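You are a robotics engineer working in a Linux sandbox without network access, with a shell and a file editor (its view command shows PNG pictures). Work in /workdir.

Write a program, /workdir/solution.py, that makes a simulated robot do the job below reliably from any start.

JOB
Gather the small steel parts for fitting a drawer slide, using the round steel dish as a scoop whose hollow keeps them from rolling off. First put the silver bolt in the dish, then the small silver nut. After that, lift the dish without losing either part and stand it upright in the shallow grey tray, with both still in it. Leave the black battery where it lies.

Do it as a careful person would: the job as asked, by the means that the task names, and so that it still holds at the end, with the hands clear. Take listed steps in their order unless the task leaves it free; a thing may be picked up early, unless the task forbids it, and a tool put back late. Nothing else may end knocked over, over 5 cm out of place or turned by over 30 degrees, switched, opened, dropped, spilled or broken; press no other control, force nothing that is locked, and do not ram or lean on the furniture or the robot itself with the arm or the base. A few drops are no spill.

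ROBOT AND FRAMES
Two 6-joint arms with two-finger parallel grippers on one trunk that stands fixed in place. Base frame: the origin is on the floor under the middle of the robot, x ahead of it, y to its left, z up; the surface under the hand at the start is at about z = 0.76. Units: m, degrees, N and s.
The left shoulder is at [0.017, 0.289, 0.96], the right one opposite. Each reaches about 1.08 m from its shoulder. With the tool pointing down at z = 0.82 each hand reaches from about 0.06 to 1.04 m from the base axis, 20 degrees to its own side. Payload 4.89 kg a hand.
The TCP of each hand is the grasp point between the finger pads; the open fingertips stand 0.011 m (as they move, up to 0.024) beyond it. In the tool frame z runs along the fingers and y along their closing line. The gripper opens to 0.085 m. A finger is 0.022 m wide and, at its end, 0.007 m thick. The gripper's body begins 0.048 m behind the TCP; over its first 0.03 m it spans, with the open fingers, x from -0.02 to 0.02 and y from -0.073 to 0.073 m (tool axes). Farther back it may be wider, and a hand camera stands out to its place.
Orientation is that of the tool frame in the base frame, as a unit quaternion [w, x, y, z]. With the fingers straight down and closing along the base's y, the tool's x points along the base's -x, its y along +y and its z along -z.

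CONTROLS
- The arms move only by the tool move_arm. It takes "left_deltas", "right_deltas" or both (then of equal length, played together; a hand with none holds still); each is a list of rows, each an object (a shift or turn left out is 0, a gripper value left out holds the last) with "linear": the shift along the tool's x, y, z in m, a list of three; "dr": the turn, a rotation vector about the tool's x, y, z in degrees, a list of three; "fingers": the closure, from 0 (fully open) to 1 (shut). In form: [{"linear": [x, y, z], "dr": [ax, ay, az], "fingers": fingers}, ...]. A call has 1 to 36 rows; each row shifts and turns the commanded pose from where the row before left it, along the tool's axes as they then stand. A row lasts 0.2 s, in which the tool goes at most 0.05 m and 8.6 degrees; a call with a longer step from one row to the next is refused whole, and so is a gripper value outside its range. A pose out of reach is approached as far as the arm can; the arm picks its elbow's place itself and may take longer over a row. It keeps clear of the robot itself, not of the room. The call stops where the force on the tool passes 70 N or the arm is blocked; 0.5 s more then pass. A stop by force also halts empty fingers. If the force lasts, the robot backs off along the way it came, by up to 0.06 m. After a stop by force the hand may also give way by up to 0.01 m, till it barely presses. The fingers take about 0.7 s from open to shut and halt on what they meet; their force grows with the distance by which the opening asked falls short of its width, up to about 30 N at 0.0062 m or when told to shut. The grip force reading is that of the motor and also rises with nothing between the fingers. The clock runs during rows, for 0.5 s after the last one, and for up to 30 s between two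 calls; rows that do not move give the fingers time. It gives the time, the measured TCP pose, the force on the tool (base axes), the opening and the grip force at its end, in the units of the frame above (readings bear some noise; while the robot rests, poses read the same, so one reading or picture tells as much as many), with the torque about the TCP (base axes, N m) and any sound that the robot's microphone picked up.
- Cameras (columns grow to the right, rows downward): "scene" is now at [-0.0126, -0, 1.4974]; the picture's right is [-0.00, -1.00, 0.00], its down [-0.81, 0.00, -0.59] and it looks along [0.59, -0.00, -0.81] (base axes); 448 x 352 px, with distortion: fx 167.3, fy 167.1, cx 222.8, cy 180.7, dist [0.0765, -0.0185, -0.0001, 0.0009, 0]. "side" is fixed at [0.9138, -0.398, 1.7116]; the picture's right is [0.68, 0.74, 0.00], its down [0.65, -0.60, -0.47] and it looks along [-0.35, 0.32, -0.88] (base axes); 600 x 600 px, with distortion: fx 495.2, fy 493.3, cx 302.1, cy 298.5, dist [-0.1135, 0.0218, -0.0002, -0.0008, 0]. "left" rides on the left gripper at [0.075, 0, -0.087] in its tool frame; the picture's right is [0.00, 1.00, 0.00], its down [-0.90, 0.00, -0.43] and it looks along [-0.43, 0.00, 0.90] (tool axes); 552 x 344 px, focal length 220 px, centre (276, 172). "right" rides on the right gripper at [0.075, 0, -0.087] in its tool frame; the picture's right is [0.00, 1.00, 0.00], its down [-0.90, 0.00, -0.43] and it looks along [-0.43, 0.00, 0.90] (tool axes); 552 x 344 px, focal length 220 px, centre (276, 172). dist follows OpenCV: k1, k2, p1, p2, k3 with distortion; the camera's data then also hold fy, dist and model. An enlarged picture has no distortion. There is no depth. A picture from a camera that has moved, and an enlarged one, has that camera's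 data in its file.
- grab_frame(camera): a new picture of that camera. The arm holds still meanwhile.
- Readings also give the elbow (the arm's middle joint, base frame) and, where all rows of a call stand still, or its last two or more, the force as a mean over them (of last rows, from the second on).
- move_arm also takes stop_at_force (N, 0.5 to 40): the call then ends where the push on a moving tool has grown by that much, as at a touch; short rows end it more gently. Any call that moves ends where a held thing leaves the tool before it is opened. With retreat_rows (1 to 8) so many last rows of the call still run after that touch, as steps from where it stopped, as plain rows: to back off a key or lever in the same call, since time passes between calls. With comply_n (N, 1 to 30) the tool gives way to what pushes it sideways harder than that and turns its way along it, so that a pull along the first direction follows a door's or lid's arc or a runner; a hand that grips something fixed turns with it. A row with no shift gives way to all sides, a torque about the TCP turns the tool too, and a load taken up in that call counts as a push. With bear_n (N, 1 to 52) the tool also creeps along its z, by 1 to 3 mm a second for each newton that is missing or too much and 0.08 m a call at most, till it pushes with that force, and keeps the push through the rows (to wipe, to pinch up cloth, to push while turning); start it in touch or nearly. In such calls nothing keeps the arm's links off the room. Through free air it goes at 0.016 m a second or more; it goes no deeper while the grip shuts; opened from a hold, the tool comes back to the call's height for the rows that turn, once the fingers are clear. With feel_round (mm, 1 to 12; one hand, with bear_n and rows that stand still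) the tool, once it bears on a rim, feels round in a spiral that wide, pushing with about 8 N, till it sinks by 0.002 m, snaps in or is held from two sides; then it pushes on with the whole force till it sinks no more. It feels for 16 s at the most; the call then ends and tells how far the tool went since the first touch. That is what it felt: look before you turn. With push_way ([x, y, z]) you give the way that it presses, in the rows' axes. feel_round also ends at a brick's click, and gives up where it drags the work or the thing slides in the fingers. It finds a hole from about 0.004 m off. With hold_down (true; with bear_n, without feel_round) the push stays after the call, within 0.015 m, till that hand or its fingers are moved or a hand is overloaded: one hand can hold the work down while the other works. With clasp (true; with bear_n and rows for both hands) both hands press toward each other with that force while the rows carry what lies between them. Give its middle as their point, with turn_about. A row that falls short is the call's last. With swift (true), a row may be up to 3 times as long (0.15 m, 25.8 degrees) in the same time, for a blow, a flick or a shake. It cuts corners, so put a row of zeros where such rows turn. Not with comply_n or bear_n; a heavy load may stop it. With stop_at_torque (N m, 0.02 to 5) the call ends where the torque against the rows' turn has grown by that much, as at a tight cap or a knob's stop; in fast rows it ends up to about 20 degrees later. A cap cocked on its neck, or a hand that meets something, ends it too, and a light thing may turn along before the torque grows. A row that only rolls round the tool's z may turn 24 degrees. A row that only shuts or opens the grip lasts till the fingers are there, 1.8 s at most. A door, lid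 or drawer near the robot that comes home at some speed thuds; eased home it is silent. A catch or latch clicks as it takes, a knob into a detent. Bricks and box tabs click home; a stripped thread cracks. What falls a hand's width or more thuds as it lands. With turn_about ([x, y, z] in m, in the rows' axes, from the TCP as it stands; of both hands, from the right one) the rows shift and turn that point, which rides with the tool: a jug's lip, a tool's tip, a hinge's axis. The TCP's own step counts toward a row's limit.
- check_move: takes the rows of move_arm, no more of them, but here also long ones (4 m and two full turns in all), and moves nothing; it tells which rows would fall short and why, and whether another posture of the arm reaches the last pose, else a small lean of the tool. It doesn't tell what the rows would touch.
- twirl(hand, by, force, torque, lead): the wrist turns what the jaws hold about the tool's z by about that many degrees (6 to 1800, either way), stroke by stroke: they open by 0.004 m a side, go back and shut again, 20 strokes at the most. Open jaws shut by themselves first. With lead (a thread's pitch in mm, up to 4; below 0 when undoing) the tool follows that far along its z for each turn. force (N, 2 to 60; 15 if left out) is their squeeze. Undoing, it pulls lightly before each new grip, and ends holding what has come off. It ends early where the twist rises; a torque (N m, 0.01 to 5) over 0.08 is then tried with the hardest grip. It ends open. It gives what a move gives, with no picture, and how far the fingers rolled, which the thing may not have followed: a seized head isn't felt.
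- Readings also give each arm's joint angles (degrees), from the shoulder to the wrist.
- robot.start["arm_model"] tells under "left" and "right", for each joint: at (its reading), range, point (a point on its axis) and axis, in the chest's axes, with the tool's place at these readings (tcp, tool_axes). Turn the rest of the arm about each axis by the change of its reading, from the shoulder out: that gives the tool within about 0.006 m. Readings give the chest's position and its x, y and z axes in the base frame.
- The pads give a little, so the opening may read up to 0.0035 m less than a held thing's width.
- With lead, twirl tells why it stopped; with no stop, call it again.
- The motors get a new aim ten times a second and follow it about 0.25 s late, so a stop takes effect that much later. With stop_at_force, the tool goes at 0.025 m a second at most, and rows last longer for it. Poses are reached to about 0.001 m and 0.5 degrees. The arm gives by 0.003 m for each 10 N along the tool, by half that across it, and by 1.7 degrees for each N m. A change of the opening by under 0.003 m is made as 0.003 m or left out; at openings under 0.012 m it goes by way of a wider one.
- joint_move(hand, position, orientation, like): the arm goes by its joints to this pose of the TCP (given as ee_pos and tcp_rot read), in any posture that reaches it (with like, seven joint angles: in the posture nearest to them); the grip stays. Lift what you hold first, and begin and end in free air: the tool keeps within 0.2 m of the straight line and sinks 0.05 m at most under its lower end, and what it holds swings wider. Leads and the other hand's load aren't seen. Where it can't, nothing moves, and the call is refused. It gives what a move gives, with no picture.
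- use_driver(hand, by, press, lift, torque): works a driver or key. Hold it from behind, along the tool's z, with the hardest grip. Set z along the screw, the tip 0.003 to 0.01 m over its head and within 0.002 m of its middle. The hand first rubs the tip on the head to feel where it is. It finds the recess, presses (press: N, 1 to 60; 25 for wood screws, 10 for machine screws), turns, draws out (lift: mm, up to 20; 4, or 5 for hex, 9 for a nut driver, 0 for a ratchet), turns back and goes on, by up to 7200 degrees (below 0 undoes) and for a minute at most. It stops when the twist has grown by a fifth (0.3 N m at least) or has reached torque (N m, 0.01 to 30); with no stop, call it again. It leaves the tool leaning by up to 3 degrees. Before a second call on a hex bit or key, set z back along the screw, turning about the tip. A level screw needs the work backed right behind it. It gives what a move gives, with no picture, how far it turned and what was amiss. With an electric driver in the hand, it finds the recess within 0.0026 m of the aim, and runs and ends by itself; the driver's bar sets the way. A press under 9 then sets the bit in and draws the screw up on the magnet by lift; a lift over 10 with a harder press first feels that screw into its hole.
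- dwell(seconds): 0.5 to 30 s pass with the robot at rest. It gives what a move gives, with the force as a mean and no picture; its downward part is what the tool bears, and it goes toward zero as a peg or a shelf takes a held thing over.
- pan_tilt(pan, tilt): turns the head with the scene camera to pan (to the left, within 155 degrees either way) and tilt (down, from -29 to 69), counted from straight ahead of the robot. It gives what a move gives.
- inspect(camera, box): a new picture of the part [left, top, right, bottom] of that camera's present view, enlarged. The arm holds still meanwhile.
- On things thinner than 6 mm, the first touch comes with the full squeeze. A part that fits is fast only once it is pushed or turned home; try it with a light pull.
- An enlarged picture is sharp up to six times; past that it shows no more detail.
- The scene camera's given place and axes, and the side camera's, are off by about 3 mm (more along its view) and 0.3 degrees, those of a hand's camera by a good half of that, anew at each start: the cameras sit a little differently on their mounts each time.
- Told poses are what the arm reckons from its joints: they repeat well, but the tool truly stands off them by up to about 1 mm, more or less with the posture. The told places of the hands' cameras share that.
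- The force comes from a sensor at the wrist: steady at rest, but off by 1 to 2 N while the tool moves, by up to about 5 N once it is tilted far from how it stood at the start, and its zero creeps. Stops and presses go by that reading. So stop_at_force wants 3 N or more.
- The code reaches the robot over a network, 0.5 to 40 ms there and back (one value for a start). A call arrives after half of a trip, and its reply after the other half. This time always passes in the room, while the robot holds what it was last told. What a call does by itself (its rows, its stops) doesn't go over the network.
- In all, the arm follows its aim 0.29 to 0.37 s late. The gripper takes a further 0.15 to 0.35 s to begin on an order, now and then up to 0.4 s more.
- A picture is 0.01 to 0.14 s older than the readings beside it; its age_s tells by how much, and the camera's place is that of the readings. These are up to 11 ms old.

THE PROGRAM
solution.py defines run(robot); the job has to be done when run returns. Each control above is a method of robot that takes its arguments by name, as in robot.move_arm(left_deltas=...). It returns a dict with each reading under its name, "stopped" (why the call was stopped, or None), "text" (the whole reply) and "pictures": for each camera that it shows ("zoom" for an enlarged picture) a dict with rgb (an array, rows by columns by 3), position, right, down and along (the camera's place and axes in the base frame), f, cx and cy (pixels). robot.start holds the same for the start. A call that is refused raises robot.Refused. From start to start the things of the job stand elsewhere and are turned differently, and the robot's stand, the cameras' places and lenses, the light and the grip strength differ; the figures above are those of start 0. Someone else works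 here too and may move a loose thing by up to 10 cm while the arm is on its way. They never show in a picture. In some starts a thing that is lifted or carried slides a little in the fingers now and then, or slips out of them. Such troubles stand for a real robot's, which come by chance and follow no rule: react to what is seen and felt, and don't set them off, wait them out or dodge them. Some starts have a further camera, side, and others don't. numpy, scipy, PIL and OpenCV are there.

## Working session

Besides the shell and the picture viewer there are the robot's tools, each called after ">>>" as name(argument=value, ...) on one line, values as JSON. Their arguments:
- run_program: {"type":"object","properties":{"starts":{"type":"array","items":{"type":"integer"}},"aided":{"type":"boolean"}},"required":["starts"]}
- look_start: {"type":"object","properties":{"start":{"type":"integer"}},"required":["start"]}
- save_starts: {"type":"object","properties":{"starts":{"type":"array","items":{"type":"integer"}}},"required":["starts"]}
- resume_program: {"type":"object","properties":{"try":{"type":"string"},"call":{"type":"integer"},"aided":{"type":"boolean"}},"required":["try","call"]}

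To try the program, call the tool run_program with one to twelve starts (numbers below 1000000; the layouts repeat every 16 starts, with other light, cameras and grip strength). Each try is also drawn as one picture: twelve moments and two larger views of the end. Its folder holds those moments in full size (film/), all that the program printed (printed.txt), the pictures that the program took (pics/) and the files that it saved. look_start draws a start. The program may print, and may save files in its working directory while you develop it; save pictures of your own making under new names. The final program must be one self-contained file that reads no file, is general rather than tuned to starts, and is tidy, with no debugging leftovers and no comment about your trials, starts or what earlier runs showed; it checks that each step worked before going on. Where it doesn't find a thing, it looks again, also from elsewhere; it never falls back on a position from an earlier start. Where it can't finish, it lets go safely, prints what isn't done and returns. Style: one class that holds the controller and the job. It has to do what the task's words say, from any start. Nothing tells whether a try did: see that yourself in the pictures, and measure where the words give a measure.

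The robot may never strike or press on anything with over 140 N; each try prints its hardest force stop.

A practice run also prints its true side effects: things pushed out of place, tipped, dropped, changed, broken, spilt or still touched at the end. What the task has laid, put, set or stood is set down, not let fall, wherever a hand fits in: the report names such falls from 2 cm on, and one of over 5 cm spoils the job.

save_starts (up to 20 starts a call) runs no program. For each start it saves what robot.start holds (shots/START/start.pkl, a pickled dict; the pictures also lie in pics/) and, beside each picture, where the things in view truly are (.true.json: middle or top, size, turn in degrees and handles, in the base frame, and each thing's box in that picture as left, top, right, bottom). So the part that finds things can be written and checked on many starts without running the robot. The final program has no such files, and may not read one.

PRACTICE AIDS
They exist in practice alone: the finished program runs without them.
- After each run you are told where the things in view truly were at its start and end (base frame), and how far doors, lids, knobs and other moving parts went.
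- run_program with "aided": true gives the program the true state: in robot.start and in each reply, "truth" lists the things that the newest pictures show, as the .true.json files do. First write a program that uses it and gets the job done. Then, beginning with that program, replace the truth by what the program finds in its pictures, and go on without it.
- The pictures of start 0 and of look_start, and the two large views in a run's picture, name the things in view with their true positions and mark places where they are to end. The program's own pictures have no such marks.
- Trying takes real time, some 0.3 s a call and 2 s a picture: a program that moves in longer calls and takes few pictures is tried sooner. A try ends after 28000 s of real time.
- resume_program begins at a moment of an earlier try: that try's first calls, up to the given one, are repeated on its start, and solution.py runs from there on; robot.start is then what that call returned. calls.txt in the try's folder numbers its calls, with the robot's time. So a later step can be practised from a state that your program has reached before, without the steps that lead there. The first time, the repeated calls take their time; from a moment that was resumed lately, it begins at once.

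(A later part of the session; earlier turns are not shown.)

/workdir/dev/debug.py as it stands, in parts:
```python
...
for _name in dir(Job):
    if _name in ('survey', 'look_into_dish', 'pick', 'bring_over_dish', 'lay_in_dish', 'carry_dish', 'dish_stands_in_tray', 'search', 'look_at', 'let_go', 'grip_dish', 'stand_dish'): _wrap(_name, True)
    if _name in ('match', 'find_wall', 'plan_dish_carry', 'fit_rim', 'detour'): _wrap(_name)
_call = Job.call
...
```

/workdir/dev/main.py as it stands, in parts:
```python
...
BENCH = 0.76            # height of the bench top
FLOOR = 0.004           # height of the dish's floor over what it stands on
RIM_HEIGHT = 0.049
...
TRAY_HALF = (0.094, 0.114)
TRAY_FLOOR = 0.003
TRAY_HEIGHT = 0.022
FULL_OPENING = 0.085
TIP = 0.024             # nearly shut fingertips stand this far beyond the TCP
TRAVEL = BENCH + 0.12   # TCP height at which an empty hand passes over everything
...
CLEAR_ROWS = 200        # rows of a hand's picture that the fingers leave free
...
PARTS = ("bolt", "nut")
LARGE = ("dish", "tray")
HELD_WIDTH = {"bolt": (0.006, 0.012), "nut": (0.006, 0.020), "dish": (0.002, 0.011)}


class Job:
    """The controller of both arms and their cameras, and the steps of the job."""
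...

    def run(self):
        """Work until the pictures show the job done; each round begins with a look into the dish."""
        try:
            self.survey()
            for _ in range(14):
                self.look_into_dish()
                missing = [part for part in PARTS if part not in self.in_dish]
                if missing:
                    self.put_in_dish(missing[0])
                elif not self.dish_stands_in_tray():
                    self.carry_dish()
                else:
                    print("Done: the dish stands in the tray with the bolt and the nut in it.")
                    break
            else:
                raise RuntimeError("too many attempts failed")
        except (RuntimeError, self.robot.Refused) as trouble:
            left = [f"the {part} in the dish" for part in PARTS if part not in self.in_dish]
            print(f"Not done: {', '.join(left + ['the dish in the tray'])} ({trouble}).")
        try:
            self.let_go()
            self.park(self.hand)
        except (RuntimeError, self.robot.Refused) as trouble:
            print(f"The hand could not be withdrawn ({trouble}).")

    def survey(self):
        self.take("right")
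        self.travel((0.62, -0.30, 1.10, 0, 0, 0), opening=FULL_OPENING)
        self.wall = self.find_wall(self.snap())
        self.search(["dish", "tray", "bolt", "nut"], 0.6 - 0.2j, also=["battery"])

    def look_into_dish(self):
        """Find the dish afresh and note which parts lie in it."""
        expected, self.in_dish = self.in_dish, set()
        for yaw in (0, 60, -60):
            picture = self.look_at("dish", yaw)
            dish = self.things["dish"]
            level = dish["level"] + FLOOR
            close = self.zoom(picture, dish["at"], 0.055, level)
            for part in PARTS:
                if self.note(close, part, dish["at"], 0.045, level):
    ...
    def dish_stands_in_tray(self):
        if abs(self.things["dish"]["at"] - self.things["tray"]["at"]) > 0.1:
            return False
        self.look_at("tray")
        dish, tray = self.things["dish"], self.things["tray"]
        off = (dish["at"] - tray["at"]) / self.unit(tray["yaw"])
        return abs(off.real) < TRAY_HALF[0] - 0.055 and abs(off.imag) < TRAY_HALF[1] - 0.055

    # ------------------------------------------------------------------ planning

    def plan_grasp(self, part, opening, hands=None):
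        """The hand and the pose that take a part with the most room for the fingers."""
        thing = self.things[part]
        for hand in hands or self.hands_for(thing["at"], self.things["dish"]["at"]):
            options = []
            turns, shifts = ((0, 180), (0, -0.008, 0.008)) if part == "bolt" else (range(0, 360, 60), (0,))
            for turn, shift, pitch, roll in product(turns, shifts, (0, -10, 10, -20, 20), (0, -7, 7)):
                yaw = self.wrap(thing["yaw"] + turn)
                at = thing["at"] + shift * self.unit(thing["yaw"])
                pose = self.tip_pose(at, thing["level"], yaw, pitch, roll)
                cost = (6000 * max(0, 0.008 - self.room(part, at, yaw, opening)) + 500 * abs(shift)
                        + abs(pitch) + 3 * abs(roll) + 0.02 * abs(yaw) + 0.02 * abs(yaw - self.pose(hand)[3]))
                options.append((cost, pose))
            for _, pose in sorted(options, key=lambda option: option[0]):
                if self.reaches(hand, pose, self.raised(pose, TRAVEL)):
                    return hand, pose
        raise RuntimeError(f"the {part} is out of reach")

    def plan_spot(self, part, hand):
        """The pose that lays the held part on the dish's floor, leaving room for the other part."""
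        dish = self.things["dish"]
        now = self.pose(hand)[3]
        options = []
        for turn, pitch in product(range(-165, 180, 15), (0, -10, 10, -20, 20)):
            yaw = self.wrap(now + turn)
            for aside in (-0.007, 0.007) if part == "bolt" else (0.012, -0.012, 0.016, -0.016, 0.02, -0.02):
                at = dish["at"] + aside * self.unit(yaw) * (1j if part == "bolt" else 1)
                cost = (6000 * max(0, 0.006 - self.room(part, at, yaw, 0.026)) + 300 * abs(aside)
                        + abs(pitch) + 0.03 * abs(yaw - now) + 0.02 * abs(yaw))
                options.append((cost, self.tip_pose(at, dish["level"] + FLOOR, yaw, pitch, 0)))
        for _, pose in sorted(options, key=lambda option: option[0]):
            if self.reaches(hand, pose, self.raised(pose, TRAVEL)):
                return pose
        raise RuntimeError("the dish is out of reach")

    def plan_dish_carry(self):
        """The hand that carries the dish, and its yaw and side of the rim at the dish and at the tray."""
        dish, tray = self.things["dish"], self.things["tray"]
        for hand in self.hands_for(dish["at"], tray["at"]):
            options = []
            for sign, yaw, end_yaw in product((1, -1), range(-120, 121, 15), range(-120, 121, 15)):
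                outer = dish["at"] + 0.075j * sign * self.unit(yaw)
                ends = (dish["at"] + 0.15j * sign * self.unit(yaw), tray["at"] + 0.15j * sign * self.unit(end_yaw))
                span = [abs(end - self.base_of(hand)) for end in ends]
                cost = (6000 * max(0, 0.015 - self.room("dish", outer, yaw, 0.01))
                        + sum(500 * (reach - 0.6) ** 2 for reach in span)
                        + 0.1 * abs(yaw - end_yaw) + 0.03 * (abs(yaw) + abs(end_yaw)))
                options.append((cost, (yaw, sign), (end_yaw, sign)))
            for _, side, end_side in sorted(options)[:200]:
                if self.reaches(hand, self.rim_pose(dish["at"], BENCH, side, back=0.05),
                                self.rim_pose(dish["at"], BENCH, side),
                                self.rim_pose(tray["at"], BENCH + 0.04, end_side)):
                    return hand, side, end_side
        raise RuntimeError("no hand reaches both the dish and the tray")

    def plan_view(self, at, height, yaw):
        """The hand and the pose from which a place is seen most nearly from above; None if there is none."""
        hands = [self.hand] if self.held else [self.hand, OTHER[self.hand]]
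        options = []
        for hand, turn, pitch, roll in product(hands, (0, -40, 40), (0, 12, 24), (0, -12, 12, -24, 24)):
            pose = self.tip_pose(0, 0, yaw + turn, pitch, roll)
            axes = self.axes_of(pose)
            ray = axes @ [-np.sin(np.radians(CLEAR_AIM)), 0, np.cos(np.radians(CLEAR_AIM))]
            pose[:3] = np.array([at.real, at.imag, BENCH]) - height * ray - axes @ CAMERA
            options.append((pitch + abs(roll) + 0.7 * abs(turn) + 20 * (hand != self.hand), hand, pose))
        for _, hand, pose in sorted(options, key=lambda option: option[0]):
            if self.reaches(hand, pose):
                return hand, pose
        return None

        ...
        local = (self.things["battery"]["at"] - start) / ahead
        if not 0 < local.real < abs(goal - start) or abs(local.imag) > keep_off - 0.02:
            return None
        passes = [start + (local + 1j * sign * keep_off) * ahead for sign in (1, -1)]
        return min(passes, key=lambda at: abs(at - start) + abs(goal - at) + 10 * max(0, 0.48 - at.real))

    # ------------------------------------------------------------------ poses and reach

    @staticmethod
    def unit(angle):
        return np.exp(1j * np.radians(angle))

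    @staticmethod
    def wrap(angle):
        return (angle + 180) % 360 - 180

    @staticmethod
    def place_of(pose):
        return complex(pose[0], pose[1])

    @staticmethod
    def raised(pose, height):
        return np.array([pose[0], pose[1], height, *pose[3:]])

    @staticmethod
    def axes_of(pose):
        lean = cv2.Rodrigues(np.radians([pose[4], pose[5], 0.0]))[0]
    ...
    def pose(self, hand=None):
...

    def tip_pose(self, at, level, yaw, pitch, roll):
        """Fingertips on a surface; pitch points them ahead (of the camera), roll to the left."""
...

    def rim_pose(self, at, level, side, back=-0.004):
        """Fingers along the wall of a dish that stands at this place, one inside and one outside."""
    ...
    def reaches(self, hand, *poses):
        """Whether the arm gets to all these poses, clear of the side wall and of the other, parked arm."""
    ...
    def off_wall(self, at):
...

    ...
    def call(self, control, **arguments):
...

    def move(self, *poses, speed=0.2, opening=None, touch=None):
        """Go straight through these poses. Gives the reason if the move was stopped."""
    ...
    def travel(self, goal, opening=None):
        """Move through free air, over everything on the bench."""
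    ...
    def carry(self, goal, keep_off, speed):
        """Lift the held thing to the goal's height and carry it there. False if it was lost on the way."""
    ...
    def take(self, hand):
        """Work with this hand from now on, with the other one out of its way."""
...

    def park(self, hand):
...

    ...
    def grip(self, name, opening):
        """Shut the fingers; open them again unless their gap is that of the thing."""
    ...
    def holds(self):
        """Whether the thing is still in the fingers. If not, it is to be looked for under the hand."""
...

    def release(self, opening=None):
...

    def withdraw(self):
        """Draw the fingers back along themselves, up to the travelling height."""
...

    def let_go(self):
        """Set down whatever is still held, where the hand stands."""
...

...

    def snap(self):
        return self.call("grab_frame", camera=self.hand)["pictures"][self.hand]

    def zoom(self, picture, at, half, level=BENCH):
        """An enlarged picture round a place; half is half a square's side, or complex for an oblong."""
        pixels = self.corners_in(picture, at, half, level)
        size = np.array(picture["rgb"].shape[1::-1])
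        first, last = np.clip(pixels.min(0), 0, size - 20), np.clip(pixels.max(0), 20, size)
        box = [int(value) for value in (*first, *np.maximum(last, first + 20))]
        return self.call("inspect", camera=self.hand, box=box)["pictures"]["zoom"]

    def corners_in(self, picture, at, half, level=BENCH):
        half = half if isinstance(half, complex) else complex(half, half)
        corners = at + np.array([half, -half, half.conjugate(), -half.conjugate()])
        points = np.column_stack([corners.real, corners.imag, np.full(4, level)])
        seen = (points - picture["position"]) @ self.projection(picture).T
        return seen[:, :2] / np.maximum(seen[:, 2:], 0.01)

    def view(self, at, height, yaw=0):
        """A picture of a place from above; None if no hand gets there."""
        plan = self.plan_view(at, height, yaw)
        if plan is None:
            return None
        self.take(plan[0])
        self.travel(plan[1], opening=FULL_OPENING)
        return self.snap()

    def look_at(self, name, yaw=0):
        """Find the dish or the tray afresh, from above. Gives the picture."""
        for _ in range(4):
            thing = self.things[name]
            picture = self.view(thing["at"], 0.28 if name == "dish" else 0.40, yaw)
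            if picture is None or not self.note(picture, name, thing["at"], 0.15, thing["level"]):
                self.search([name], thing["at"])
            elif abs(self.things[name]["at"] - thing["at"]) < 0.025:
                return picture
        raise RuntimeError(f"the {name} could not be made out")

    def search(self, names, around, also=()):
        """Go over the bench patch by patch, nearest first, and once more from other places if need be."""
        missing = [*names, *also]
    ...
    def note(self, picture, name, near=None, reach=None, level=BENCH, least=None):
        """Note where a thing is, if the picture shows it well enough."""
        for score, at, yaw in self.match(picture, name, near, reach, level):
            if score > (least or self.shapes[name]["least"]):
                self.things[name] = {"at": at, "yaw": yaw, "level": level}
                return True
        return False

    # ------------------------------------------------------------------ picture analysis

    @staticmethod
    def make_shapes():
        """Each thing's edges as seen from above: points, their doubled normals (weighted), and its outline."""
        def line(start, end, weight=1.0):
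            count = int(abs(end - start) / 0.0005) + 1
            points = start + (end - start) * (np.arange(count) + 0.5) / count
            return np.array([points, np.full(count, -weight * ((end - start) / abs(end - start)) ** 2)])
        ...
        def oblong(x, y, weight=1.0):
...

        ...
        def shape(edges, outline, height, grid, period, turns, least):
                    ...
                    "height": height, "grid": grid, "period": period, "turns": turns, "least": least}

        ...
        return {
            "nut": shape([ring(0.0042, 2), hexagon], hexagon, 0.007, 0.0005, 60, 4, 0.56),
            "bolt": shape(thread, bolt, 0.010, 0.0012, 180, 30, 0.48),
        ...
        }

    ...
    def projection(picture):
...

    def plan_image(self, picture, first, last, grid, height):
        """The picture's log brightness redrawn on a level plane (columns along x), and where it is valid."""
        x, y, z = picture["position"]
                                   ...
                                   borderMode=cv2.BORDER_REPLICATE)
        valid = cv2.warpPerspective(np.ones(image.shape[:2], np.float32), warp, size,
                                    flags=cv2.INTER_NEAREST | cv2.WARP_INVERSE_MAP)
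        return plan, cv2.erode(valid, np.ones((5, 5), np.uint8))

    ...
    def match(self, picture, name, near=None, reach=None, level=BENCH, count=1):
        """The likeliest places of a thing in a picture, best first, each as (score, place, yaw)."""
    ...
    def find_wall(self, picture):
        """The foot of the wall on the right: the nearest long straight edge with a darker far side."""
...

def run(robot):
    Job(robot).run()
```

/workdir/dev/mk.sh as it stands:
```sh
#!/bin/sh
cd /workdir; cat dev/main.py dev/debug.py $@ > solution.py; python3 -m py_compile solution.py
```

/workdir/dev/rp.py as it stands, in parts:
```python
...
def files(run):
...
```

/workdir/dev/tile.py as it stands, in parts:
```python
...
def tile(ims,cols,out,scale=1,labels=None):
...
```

View /workdir/v/a.png

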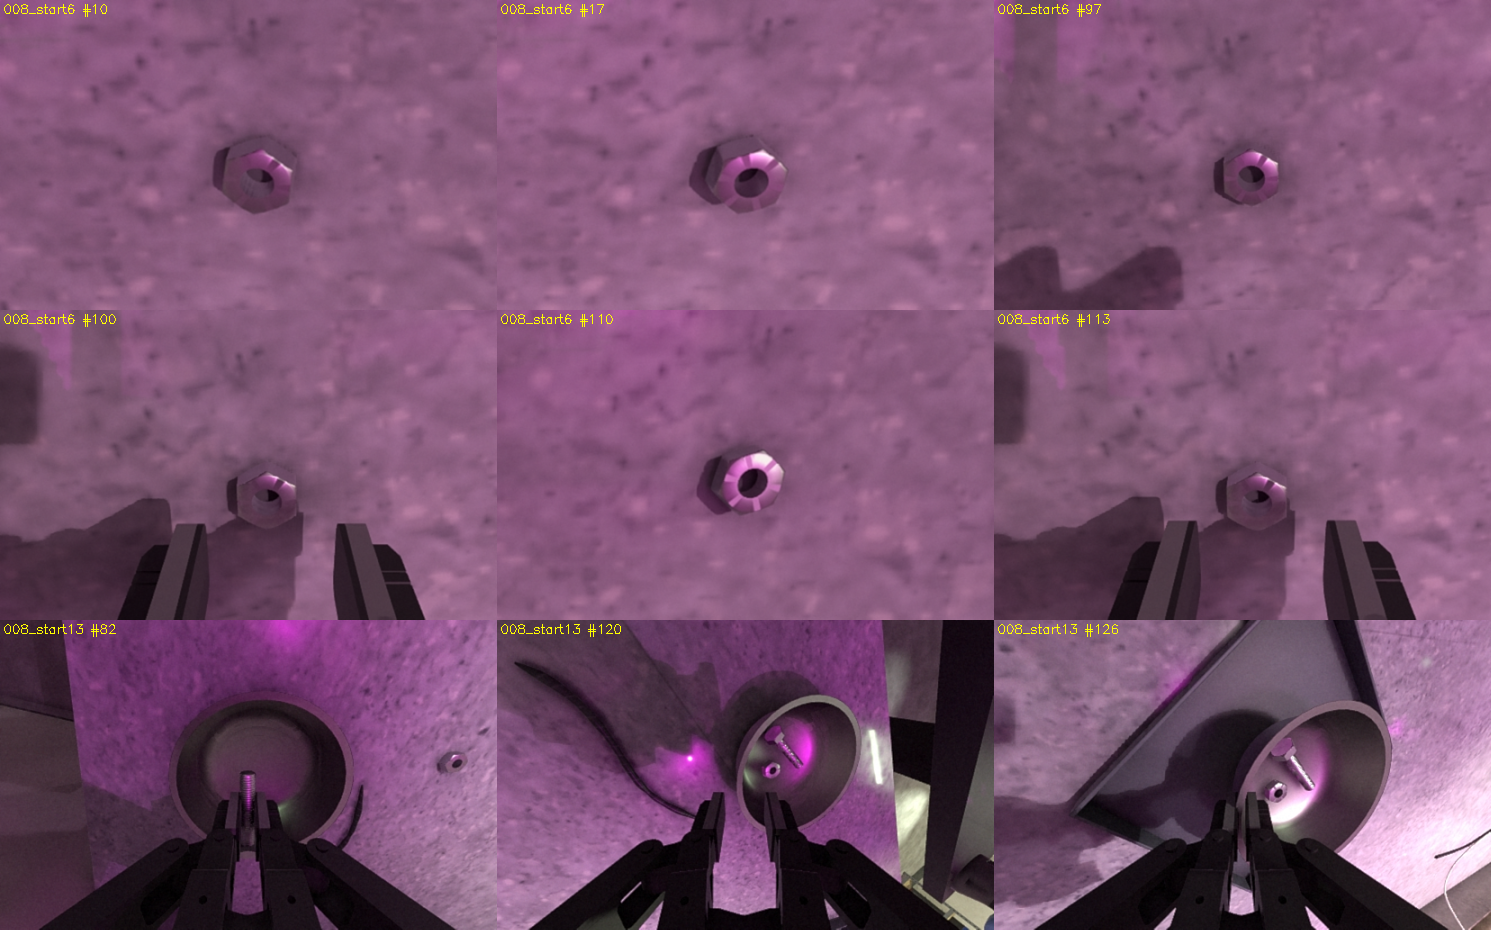

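```bash
cd /workdir && cp dev/main.py dev/main_v1.py && python3 - <<'E'
s = open('dev/main.py').read()
a = s.index('    def run(self):'); b = s.index('    # ------------------------------------------------------------------ planning')
s = s[:a] + '''    def run(self):
        """Work until the pictures show the job done; each round begins with a look into the dish."""
        try:
            self.survey()
            for _ in range(16):
                self.look_into_dish()
                missing = [part for part in PARTS if part not in self.in_dish]
                if missing:
                    if self.pick(missing[0]):
                        self.lay_in_dish(missing[0])
                elif not self.dish_stands_in_tray():
                    self.carry_dish()
                else:
                    print("Done: the dish stands in the tray with the bolt and the nut in it.")
                    break
            else:
                raise RuntimeError("too many attempts failed")
        except (RuntimeError, self.robot.Refused) as trouble:
            left = [f"the {part} in the dish" for part in PARTS if part not in self.in_dish]
            print(f"Not done: {', '.join(left + ['the dish in the tray'])} ({trouble}).")
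        try:
            self.let_go()
            self.park(self.hand)
        except (RuntimeError, self.robot.Refused) as trouble:
            print(f"The hand could not be withdrawn ({trouble}).")

    def survey(self):
        self.take("right")
        self.travel((0.62, -0.30, 1.10, 0, 0, 0), opening=FULL_OPENING)
        self.wall = self.find_wall(self.snap())
        self.search(["dish", "tray", "bolt", "nut"], 0.6 - 0.2j, also=["battery"])

    def look_into_dish(self):
        """Find the dish afresh and note which parts lie in it. One that should but doesn't show is looked for."""
        picture = self.look_at("dish")
        dish = self.things["dish"]
        level = dish["level"] + FLOOR
        close = self.zoom(picture, dish["at"], 0.055, level)
        seen = {part for part in PARTS if self.note(close, part, dish["at"], 0.045, level)}
        expected, self.in_dish = self.in_dish, seen
        for part in sorted(expected - seen):
            self.lies_in_dish(part)

    def lies_in_dish(self, part):
        self.look_at(part)
        if abs(self.things[part]["at"] - self.things["dish"]["at"]) < 0.048:
            self.in_dish.add(part)
        return part in self.in_dish

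    def pick(self, part):
        """Take a part off the bench. False if it isn't in the fingers afterwards."""
        opening, missed = 0.032, None
        for _ in range(4):
            if self.lies_in_dish(part):
                return False
            at = self.things[part]["at"]
            hand, grasp = self.plan_grasp(part, opening)
            self.take(hand)
            self.travel(self.raised(grasp, grasp[2] + 0.025), opening=opening)
            if self.still_there(part) or missed is not None and abs(at - missed) < 0.004:
                break
            missed = at
        else:
            return False
        self.move(self.raised(grasp, grasp[2] + 0.008), speed=0.05, touch=4)
        self.move(self.raised(grasp, grasp[2] - 0.006), speed=0.012, touch=4)
        if abs(self.pose()[2] - grasp[2]) > 0.005:
            return False
        self.move(self.raised(self.pose(), self.pose()[2] + 0.0015))
        return self.grip(part, opening)

    def lay_in_dish(self, part):
        """Carry the held part just over the rim, lower it till it touches the dish's floor, and let go."""
        for _ in range(4):
            dish = self.things["dish"]
            spot = self.plan_spot(part)
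            if not self.carry(self.raised(spot, dish["level"] + RIM_HEIGHT + TIP + 0.012), keep_off=0.07, speed=0.12):
                return
            if self.still_there("dish"):
                self.move(self.raised(spot, spot[2] + 0.018), speed=0.06)
                self.move(self.raised(spot, spot[2] - 0.006), speed=0.015, touch=3)
                if not self.holds():
                    return
                if self.pose()[2] < spot[2] + 0.015:
                    self.release()
                    self.things[part] = {"at": self.place_of(spot), "yaw": spot[3], "level": dish["level"] + FLOOR}
                    self.in_dish.add(part)
                    return
            self.look_at("dish")
        raise RuntimeError(f"the {part} could not be set down in the dish")

    def carry_dish(self):
        """Take the dish by its wall, carry it level just over the tray's edge, and set it down inside."""
        opening = 0.026
        self.look_at("tray")
        hand, side, end_side = self.plan_dish_carry()
        dish = self.things["dish"]
        self.take(hand)
        self.travel(self.rim_pose(dish["at"], dish["level"], side, back=0.04), opening=opening)
        if not self.still_there("dish"):
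            return
        grasp = self.rim_pose(dish["at"], dish["level"], side)
        if self.move(grasp, speed=0.02, touch=4) or not self.grip("dish", opening):
            self.withdraw()
            return
        for _ in range(3):
            tray = self.things["tray"]
            goal = self.rim_pose(tray["at"], BENCH + TRAY_FLOOR, end_side)
            over = self.raised(goal, goal[2] + TRAY_HEIGHT + 0.010)
            if not self.carry(over, keep_off=0.15, speed=0.10):
                return
            self.still_there("tray")
            self.move(self.raised(goal, goal[2] - 0.005), speed=0.015, touch=4)
            if not self.holds():
                return
            if self.pose()[2] < goal[2] + 0.012:
                self.release(opening)
                self.things["dish"] = {"at": tray["at"], "yaw": 0, "level": BENCH + TRAY_FLOOR}
                return
        raise RuntimeError("the dish could not be set down in the tray")

    def dish_stands_in_tray(self):
        if abs(self.things["dish"]["at"] - self.things["tray"]["at"]) > 0.1:
            return False
        self.look_at("tray")
        dish, tray = self.things["dish"], self.things["tray"]
        off = (dish["at"] - tray["at"]) / self.unit(tray["yaw"])
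        return abs(off.real) < TRAY_HALF[0] - 0.055 and abs(off.imag) < TRAY_HALF[1] - 0.055

''' + s[b:]
s = s.replace('def plan_grasp(self, part, opening, hands=None):', 'def plan_grasp(self, part, opening):').replace('for hand in hands or self.hands_for', 'for hand in self.hands_for')
s = s.replace('''    def plan_spot(self, part, hand):''', '''    def plan_spot(self, part):''').replace('now = self.pose(hand)[3]\n', 'now = self.pose()[3]\n').replace('''            if self.reaches(hand, pose, self.raised(pose, TRAVEL)):
                return pose
''', '''            if self.reaches(self.hand, pose, self.raised(pose, TRAVEL)):
                return pose
''')
s = s.replace('def plan_view(self, at, height, yaw):', 'def plan_view(self, at, height):').replace('for hand, turn, pitch, roll in product(hands, (0, -40, 40)', 'for hand, yaw, pitch, roll in product(hands, (0, -40, 40)').replace('self.tip_pose(0, 0, yaw + turn, pitch, roll)', 'self.tip_pose(0, 0, yaw, pitch, roll)').replace('0.7 * abs(turn) + 20', '0.7 * abs(yaw) + 20')
a = s.index('    def snap(self):'); b = s.index('    # ------------------------------------------------------------------ picture analysis')
s = s[:a] + '''    def snap(self):
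        picture = self.call("grab_frame", camera=self.hand)["pictures"][self.hand]
        return dict(picture, opening=self.now[self.hand + "_width"])

    def zoom(self, picture, at, half, level=BENCH):
        """An enlarged picture round a place; half is half a square's side, or complex for an oblong."""
        pixels = self.corners_in(picture, at, half, level)
        size = np.array(picture["rgb"].shape[1::-1])
        first, last = np.clip(pixels.min(0), 0, size - 20), np.clip(pixels.max(0), 20, size)
        box = [int(value) for value in (*first, *np.maximum(last, first + 20))]
        return dict(picture, **self.call("inspect", camera=self.hand, box=box)["pictures"]["zoom"])

    def corners_in(self, picture, at, half, level=BENCH):
        half = half if isinstance(half, complex) else complex(half, half)
        corners = at + np.array([half, -half, half.conjugate(), -half.conjugate()])
        points = np.column_stack([corners.real, corners.imag, np.full(4, level)])
        seen = (points - picture["position"]) @ self.projection(picture).T
        return seen[:, :2] / np.maximum(seen[:, 2:], 0.01)

    def view(self, at, height):
        """A picture of a place from above; None if no hand gets there."""
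        plan = self.plan_view(at, height)
        if plan is None:
            return None
        self.take(plan[0])
        self.travel(plan[1], opening=FULL_OPENING)
        return self.snap()

    def examine(self, name, at, level=BENCH):
        """Look at a place from above and note the thing if it is there. Gives the picture if so."""
        picture = self.view(at, VIEW_HEIGHT.get(name, 0.24))
        if picture is None:
            return None
        if name in LARGE:
            found = self.note(picture, name, at, 0.15, level)
        else:
            found = self.note(self.zoom(picture, at, 0.05), name, at, 0.03, level)
        return picture if found else None

    def look_at(self, name):
        """Find a thing afresh and measure its place from above. Gives the picture."""
        for _ in range(4):
            thing = self.things[name]
            picture = self.examine(name, thing["at"], thing["level"])
            if picture is None:
                self.search([name], thing["at"])
            elif abs(self.things[name]["at"] - thing["at"]) < 0.025:
                return picture
        raise RuntimeError(f"the {name} could not be made out")

    def still_there(self, name):
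        """Whether the hand's camera, from where it stands, shows a thing at its noted place."""
        thing, picture = self.things[name], self.snap()
        if name not in LARGE:
            picture = self.zoom(picture, thing["at"], 0.04)
        return any(score > 0.45 * self.shapes[name]["least"] and abs(at - thing["at"]) < 0.011
                   for score, at, _ in self.match(picture, name, thing["at"], 0.03, thing["level"]))

    def search(self, names, around, also=()):
        """Go over the bench patch by patch, nearest first, and once more from other places if need be."""
        missing = [*names, *also]
        for height, offset in ((0.38, 0), (0.30, 0.065 + 0.11j)):
            patches = [complex(x, y) - offset for x in np.arange(0.36, 1.05, 0.13) for y in np.arange(-0.55, 0.7, 0.22)]
            patches = [at for at in patches if not self.wall or self.off_wall(at) > -0.08]
            patches.sort(key=lambda at: abs(at - around))
            while patches and missing:
                picture = self.view(patches[0], height)
                shown = [patches[0]] + [at for at in patches[1:] if picture and self.shows(picture, at)]
                patches = [at for at in patches if at not in shown]
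                for name, at in self.leads(picture, shown, missing) if picture else ():
                    if name in missing and self.examine(name, at):
                        missing.remove(name)
            missing = [name for name in missing if name in names]
            if not missing:
                return
        raise RuntimeError(f"the {' and the '.join(missing)} could not be found")

    def shows(self, picture, at):
        """Whether a patch lies in the part of the picture that is free and seen steeply enough."""
        pixels = self.corners_in(picture, at, PATCH)
        return (abs(pixels[:, 0] - picture["cx"]) < 180).all() and (abs(pixels[:, 1] - CLEAR_ROWS / 2) < 110).all()

    def leads(self, picture, patches, names):
        """The places in a picture that are worth a closer look for these things, the likeliest first."""
        enlarged = [self.zoom(picture, at, PATCH) for at in patches] if set(names) - set(LARGE) else []
        leads = [(score / self.shapes[name]["least"], name, at) for name in names
                 for source in ([picture] if name in LARGE else enlarged)
                 for score, at, _ in self.match(source, name, count=3)]
        return [(name, at) for share, name, at in sorted(leads, key=lambda lead: -lead[0]) if share > 0.7]

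    def note(self, picture, name, near, reach, level):
        """Note where a thing is, if the picture shows it well enough."""
        for score, at, yaw in self.match(picture, name, near, reach, level):
            if score > self.shapes[name]["least"]:
                self.things[name] = {"at": at, "yaw": yaw, "level": level}
                return True
        return False

''' + s[b:]
s = s.replace('''        valid = cv2.warpPerspective(np.ones(image.shape[:2], np.float32), warp, size,
                                    flags=cv2.INTER_NEAREST | cv2.WARP_INVERSE_MAP)
''', '''        valid = cv2.warpPerspective(self.past_fingers(picture), warp, size,
                                    flags=cv2.INTER_NEAREST | cv2.WARP_INVERSE_MAP)
''')
s = s.replace('''    def plan_image(self''', '''    @staticmethod
    def past_fingers(picture):
        """1 where a picture shows the bench and 0 where it shows the gripper."""
        row, column = np.indices(picture["rgb"].shape[:2])
        aside, down = abs(column - picture["cx"]) / picture["f"], (row - picture["cy"]) / picture["f"]
        inner = 4.1 * picture["opening"]
        below = down - np.interp(picture["opening"], [0.04, FULL_OPENING], [0.07, 0.115])
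        fingers = (below > 0) & (aside > inner - 0.025) & (aside < inner + 0.1 + 1.3 * below)
        return np.float32(~fingers & (down < 0.6))

    def plan_image(self''')
s = s.replace('''LARGE = ("dish", "tray")
''', '''LARGE = ("dish", "tray")
VIEW_HEIGHT = {"dish": 0.28, "tray": 0.40}
PATCH = 0.085 + 0.135j  # half the sides of a piece of the bench that one enlarged picture takes in
''')
s = s.replace('0.0005, 60, 4, 0.56)', '0.0005, 60, 4, 0.5)')
open('dev/main.py', 'w').write(s)

d = open('dev/debug.py').read()
d = d.replace("'match', 'find_wall'", "'match', 'still_there', 'find_wall'").replace("'search', 'look_at',", "'search', 'look_at', 'shift_dish',")
d = d.replace('''def run(robot):
''', '''import json as _json
_mlog = open('matches.jsonl', 'w')
_match = Job.match
def _match2(self, picture, name, near=None, reach=None, level=BENCH, count=1):
    r = _match(self, picture, name, near, reach, level, count)
    import sys
    print(_json.dumps(dict(n=picture['n'], name=name, near=None if near is None else [near.real, near.imag], reach=reach, level=level, opening=picture.get('opening'), held=self.held,
        who=[f.name for f in traceback.extract_stack() if f.name in ('still_there', 'examine', 'leads', 'look_into_dish')][-1:], res=[(float(s), a.real, a.imag, float(y)) for s, a, y in r], truth=_truth)), file=_mlog, flush=True)
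    return r
Job.match = _match2
_st = Job.still_there
def _st2(self, name):
    if self.held:
        p = self.call('grab_frame', camera='scene')['pictures']['scene']
        px = self.corners_in(p, self.things[name]['at'], 0.25); a, b = np.clip(px.min(0), 0, [440, 340]), np.clip(px.max(0), 0, [448, 352])
        z = self.call('inspect', camera='scene', box=[int(v) for v in (*a, *b)])['pictures']['zoom']
        print(_json.dumps(dict(n=z['n'], name=name, who=['scene'], near=[self.things[name]['at'].real, self.things[name]['at'].imag], yaw=self.things[name]['yaw'], res=[], truth=_truth, held=self.held)), file=_mlog, flush=True)
    return _st(self, name)
Job.still_there = _st2
def run(robot):
''')
open('dev/debug.py', 'w').write(d)
E
sh dev/mk.sh; cat > dev/t2.py <<'E'
import sys; sys.path.insert(0, '/workdir/dev')
import numpy as np, main, rp
from tile import tile
ims=[]
for run,n,o in (('008_start0',5,.085),('008_start0',25,.032),('008_start13',82,.0097),('008_start13',126,.0057)):
    p=rp.pic(rp.files(run)[n]); p['opening']=o
    m=main.Job.past_fingers(p); im=np.clip(p['rgb']*1.8,0,255).astype(np.uint8); im[...,1]=np.where(m>0,im[...,1],im[...,1]//2+70); ims.append(im)
tile(ims,2,'/workdir/v/a.png',1,['']*4)
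E
python3 dev/t2.py
```

```text
(no output)
```

View /workdir/v/a.png

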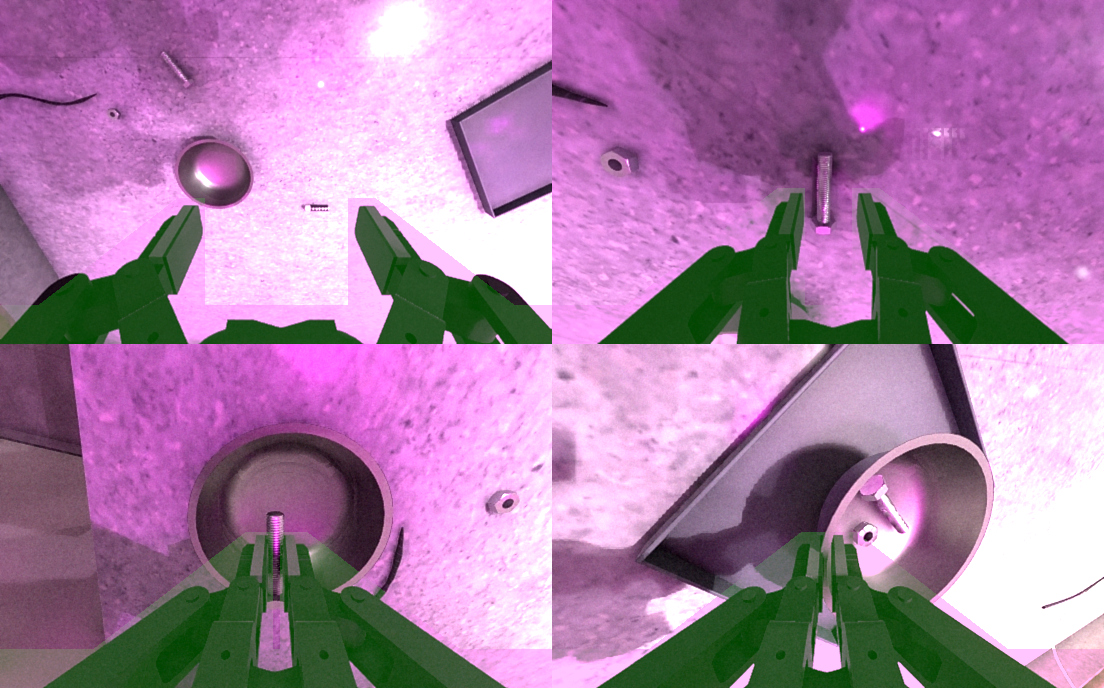

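>>> run_program(starts=[0,1,2,3,4,5,6,7,8,9,10,11], aided=true)

```text
start 0: the program ran to its end; ended at 114 s after 100 calls; force stops 0; side effects: none; picture: runs/009_start0/film.png
truly, at the start (base frame, m): bolt middle [0.58, -0.262, 0.769], turned -144.0 degrees; steel dish middle [0.743, -0.215, 0.784], turned -171.0 degrees; nut middle [0.647, -0.382, 0.764], turned 150.0 degrees; bench tray top [0.694, 0.336, 0.763], turned -54.0 degrees; old tape strip middle [0.623, -0.485, 0.763]; battery middle [0.834, -0.03, 0.767], turned -90.0 degrees; bench tray middle [0.694, 0.336, 0.771], turned -54.0 degrees
truly, at the end (base frame, m): bolt middle [0.699, 0.335, 0.776], turned -148.0 degrees; steel dish middle [0.695, 0.336, 0.787], turned -174.0 degrees; nut middle [0.681, 0.352, 0.771], turned 70.0 degrees; bench tray top [0.694, 0.336, 0.763], turned -54.0 degrees
Done: the dish stands in the tray with the bolt and the nut in it.

start 1: the program ran to its end; ended at 104 s after 91 calls; force stops 0; side effects: none; picture: runs/009_start1/film.png
truly, at the start (base frame, m): bolt middle [0.55, -0.427, 0.769], turned -12.0 degrees; steel dish middle [0.452, -0.134, 0.784], turned -84.0 degrees; nut middle [0.79, -0.149, 0.764], turned 11.0 degrees; bench tray top [0.596, 0.168, 0.763], turned -71.0 degrees; old tape strip middle [0.673, -0.535, 0.763]; bench tray middle [0.596, 0.168, 0.771], turned -71.0 degrees; battery middle [0.78, -0.199, 0.767], turned -90.0 degrees
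truly, at the end (base frame, m): bolt middle [0.585, 0.157, 0.776], turned -20.0 degrees; steel dish middle [0.592, 0.167, 0.787], turned -90.0 degrees; nut middle [0.596, 0.186, 0.771], turned 1.0 degrees; bench tray top [0.596, 0.168, 0.763], turned -71.0 degrees
Done: the dish stands in the tray with the bolt and the nut in it.

start 2: the program ran to its end; ended at 260 s after 249 calls; force stops 0; side effects: none; picture: runs/009_start2/film.png
truly, at the start (base frame, m): bolt middle [0.39, -0.129, 0.769], turned 73.0 degrees; steel dish middle [0.533, 0.005, 0.784], turned -32.0 degrees; nut middle [0.544, -0.295, 0.764], turned 85.0 degrees; bench tray top [0.668, 0.411, 0.763], turned 170.0 degrees; bench tray middle [0.668, 0.411, 0.771], turned 170.0 degrees; battery middle [0.66, -0.03, 0.767], turned -90.0 degrees; old tape strip middle [0.623, -0.485, 0.763]
truly, at the end (base frame, m): bolt middle [0.675, 0.405, 0.776], turned 77.0 degrees; steel dish middle [0.667, 0.409, 0.787], turned -30.0 degrees; nut middle [0.65, 0.411, 0.771], turned 42.0 degrees; bench tray top [0.668, 0.411, 0.763], turned 170.0 degrees
Done: the dish stands in the tray with the bolt and the nut in it.

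start 3: the program ran to its end; ended at 110 s after 98 calls; force stops 0; side effects: none; picture: runs/009_start3/film.png
truly, at the start (base frame, m): bolt middle [0.338, -0.138, 0.769], turned 117.0 degrees; steel dish middle [0.485, -0.01, 0.784], turned 38.0 degrees; nut middle [0.625, -0.172, 0.764], turned -48.0 degrees; bench tray top [0.411, 0.254, 0.763], turned 132.0 degrees; battery middle [0.605, -0.03, 0.767], turned -90.0 degrees; bench tray middle [0.411, 0.254, 0.771], turned 132.0 degrees; old tape strip middle [0.573, -0.485, 0.763]
truly, at the end (base frame, m): bolt middle [0.401, 0.252, 0.776], turned 85.0 degrees; steel dish middle [0.41, 0.257, 0.787], turned 4.0 degrees; nut middle [0.428, 0.256, 0.771], turned -67.0 degrees; bench tray top [0.411, 0.254, 0.763], turned 132.0 degrees
Done: the dish stands in the tray with the bolt and the nut in it.

start 4: the program ran to its end; ended at 137 s after 128 calls; force stops 0; side effects: none; picture: runs/009_start4/film.png
truly, at the start (base frame, m): bolt middle [0.361, 0.117, 0.769], turned -51.0 degrees; steel dish middle [0.422, -0.09, 0.784], turned 79.0 degrees; nut middle [0.77, -0.144, 0.764], turned -82.0 degrees; bench tray top [0.455, 0.339, 0.763], turned 147.0 degrees; bench tray middle [0.455, 0.339, 0.771], turned 147.0 degrees; battery middle [0.68, 0.069, 0.767], turned -90.0 degrees
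truly, at the end (base frame, m): bolt middle [0.445, 0.334, 0.776], turned -61.0 degrees; steel dish middle [0.454, 0.335, 0.787], turned 66.0 degrees; nut middle [0.47, 0.342, 0.771], turned -35.0 degrees; bench tray top [0.455, 0.339, 0.763], turned 147.0 degrees
Done: the dish stands in the tray with the bolt and the nut in it.

start 5: the program ran to its end; ended at 110 s after 100 calls; force stops 0; side effects: none; picture: runs/009_start5/film.png
truly, at the start (base frame, m): bolt middle [0.359, -0.24, 0.769], turned -117.0 degrees; steel dish middle [0.55, -0.12, 0.784], turned -70.0 degrees; nut middle [0.8, -0.345, 0.764], turned 58.0 degrees; bench tray top [0.43, 0.182, 0.763], turned -67.0 degrees; battery middle [0.68, -0.091, 0.767], turned -90.0 degrees; bench tray middle [0.43, 0.182, 0.771], turned -67.0 degrees; old tape strip middle [0.573, -0.435, 0.763]
truly, at the end (base frame, m): bolt middle [0.438, 0.182, 0.776], turned -115.0 degrees; steel dish middle [0.431, 0.183, 0.787], turned -69.0 degrees; nut middle [0.411, 0.191, 0.771], turned 45.0 degrees; bench tray top [0.43, 0.182, 0.763], turned -67.0 degrees; old tape strip middle [0.573, -0.435, 0.763]
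Done: the dish stands in the tray with the bolt and the nut in it.

start 6: the program ran to its end; ended at 347 s after 338 calls; force stops 0; side effects: none; picture: runs/009_start6/film.png
truly, at the start (base frame, m): bolt middle [0.581, -0.152, 0.769], turned 107.0 degrees; steel dish middle [0.383, -0.012, 0.784], turned 153.0 degrees; nut middle [0.781, -0.186, 0.764], turned -11.0 degrees; bench tray top [0.488, 0.415, 0.763], turned 177.0 degrees; bench tray middle [0.488, 0.415, 0.771], turned 177.0 degrees; old tape strip middle [0.573, -0.435, 0.763]; battery middle [0.769, 0.02, 0.767], turned -90.0 degrees
truly, at the end (base frame, m): bolt middle [0.379, -0.016, 0.773], turned 107.0 degrees; steel dish middle [0.383, -0.012, 0.784], turned 153.0 degrees; nut middle [0.75, -0.155, 0.768], turned 146.0 degrees; bench tray top [0.488, 0.415, 0.763], turned 177.0 degrees; bench tray middle [0.488, 0.415, 0.771], turned 177.0 degrees; old tape strip middle [0.573, -0.435, 0.763]
Not done: the nut in the dish, the dish in the tray (the nut could not be found).

start 7: the program ran to its end; ended at 139 s after 120 calls; force stops 0; side effects: none; picture: runs/009_start7/film.png
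truly, at the start (base frame, m): bolt middle [0.417, 0.034, 0.769], turned -22.0 degrees; steel dish middle [0.534, 0.2, 0.784], turned 109.0 degrees; nut middle [0.447, -0.109, 0.764], turned -31.0 degrees; bench tray top [0.854, 0.444, 0.763], turned 166.0 degrees; bench tray middle [0.854, 0.444, 0.771], turned 166.0 degrees; battery middle [0.73, 0.16, 0.767], turned -90.0 degrees
truly, at the end (base frame, m): bolt middle [0.846, 0.446, 0.776], turned -65.0 degrees; steel dish middle [0.857, 0.447, 0.787], turned 66.0 degrees; nut middle [0.876, 0.455, 0.771], turned -42.0 degrees; bench tray top [0.854, 0.444, 0.763], turned 166.0 degrees
Done: the dish stands in the tray with the bolt and the nut in it.

start 8: the program ran to its end; ended at 116 s after 128 calls; force stops 0; side effects: none; picture: runs/009_start8/film.png
truly, at the start (base frame, m): bolt middle [0.533, -0.197, 0.769], turned 19.0 degrees; steel dish middle [0.739, -0.289, 0.784], turned -157.0 degrees; nut middle [0.394, -0.307, 0.764], turned -76.0 degrees; bench tray top [0.59, 0.055, 0.763], turned 53.0 degrees; old tape strip middle [0.623, -0.485, 0.763]; bench tray middle [0.59, 0.055, 0.771], turned 53.0 degrees; battery middle [0.73, -0.146, 0.767], turned -90.0 degrees
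truly, at the end (base frame, m): bolt middle [0.591, 0.049, 0.776], turned 19.0 degrees; steel dish middle [0.594, 0.057, 0.787], turned -157.0 degrees; nut middle [0.586, 0.078, 0.771], turned -122.0 degrees; bench tray top [0.59, 0.055, 0.763], turned 53.0 degrees
Done: the dish stands in the tray with the bolt and the nut in it.

start 9: the program ran to its end; ended at 140 s after 128 calls; force stops 0; side effects: none; picture: runs/009_start9/film.png
truly, at the start (base frame, m): bolt middle [0.491, -0.381, 0.769], turned -57.0 degrees; steel dish middle [0.61, 0.033, 0.784], turned -136.0 degrees; nut middle [0.891, -0.113, 0.764], turned 155.0 degrees; bench tray top [0.803, 0.344, 0.763], turned 94.0 degrees; bench tray middle [0.803, 0.344, 0.771], turned 94.0 degrees; old tape strip middle [0.673, -0.535, 0.763]; battery middle [0.78, -0.022, 0.767], turned -90.0 degrees
truly, at the end (base frame, m): bolt middle [0.797, 0.345, 0.776], turned -58.0 degrees; steel dish middle [0.803, 0.346, 0.787], turned -137.0 degrees; nut middle [0.82, 0.355, 0.771], turned -148.0 degrees; bench tray top [0.803, 0.344, 0.763], turned 94.0 degrees
Done: the dish stands in the tray with the bolt and the nut in it.

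start 10: the program ran to its end; ended at 134 s after 119 calls; force stops 0; side effects: none; picture: runs/009_start10/film.png
truly, at the start (base frame, m): bolt middle [0.454, -0.379, 0.769], turned 98.0 degrees; steel dish middle [0.517, -0.041, 0.784], turned 76.0 degrees; nut middle [0.469, -0.297, 0.764], turned -72.0 degrees; bench tray top [0.745, 0.334, 0.763], turned -165.0 degrees; battery middle [0.659, -0.03, 0.767], turned -90.0 degrees; old tape strip middle [0.673, -0.485, 0.763]; bench tray middle [0.745, 0.334, 0.771], turned -165.0 degrees
truly, at the end (base frame, m): bolt middle [0.741, 0.326, 0.776], turned 101.0 degrees; steel dish middle [0.748, 0.33, 0.787], turned 76.0 degrees; nut middle [0.767, 0.339, 0.771], turned -42.0 degrees; bench tray top [0.745, 0.334, 0.763], turned -165.0 degrees
Done: the dish stands in the tray with the bolt and the nut in it.

start 11: the program ran to its end; ended at 130 s after 119 calls; force stops 0; side effects: none; picture: runs/009_start11/film.png
truly, at the start (base frame, m): bolt middle [0.53, -0.285, 0.769], turned -54.0 degrees; steel dish middle [0.599, -0.132, 0.784], turned 98.0 degrees; nut middle [0.596, -0.414, 0.764], turned 170.0 degrees; bench tray top [0.799, 0.244, 0.763], turned -28.0 degrees; old tape strip middle [0.573, -0.535, 0.763]; bench tray middle [0.799, 0.244, 0.771], turned -28.0 degrees; battery middle [0.806, -0.08, 0.767], turned -90.0 degrees
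truly, at the end (base frame, m): bolt middle [0.806, 0.224, 0.775], turned 171.0 degrees; steel dish middle [0.799, 0.24, 0.787], turned 96.0 degrees; nut middle [0.81, 0.25, 0.771], turned -102.0 degrees; bench tray top [0.799, 0.244, 0.763], turned -28.0 degrees
Done: the dish stands in the tray with the bolt and the nut in it.
```

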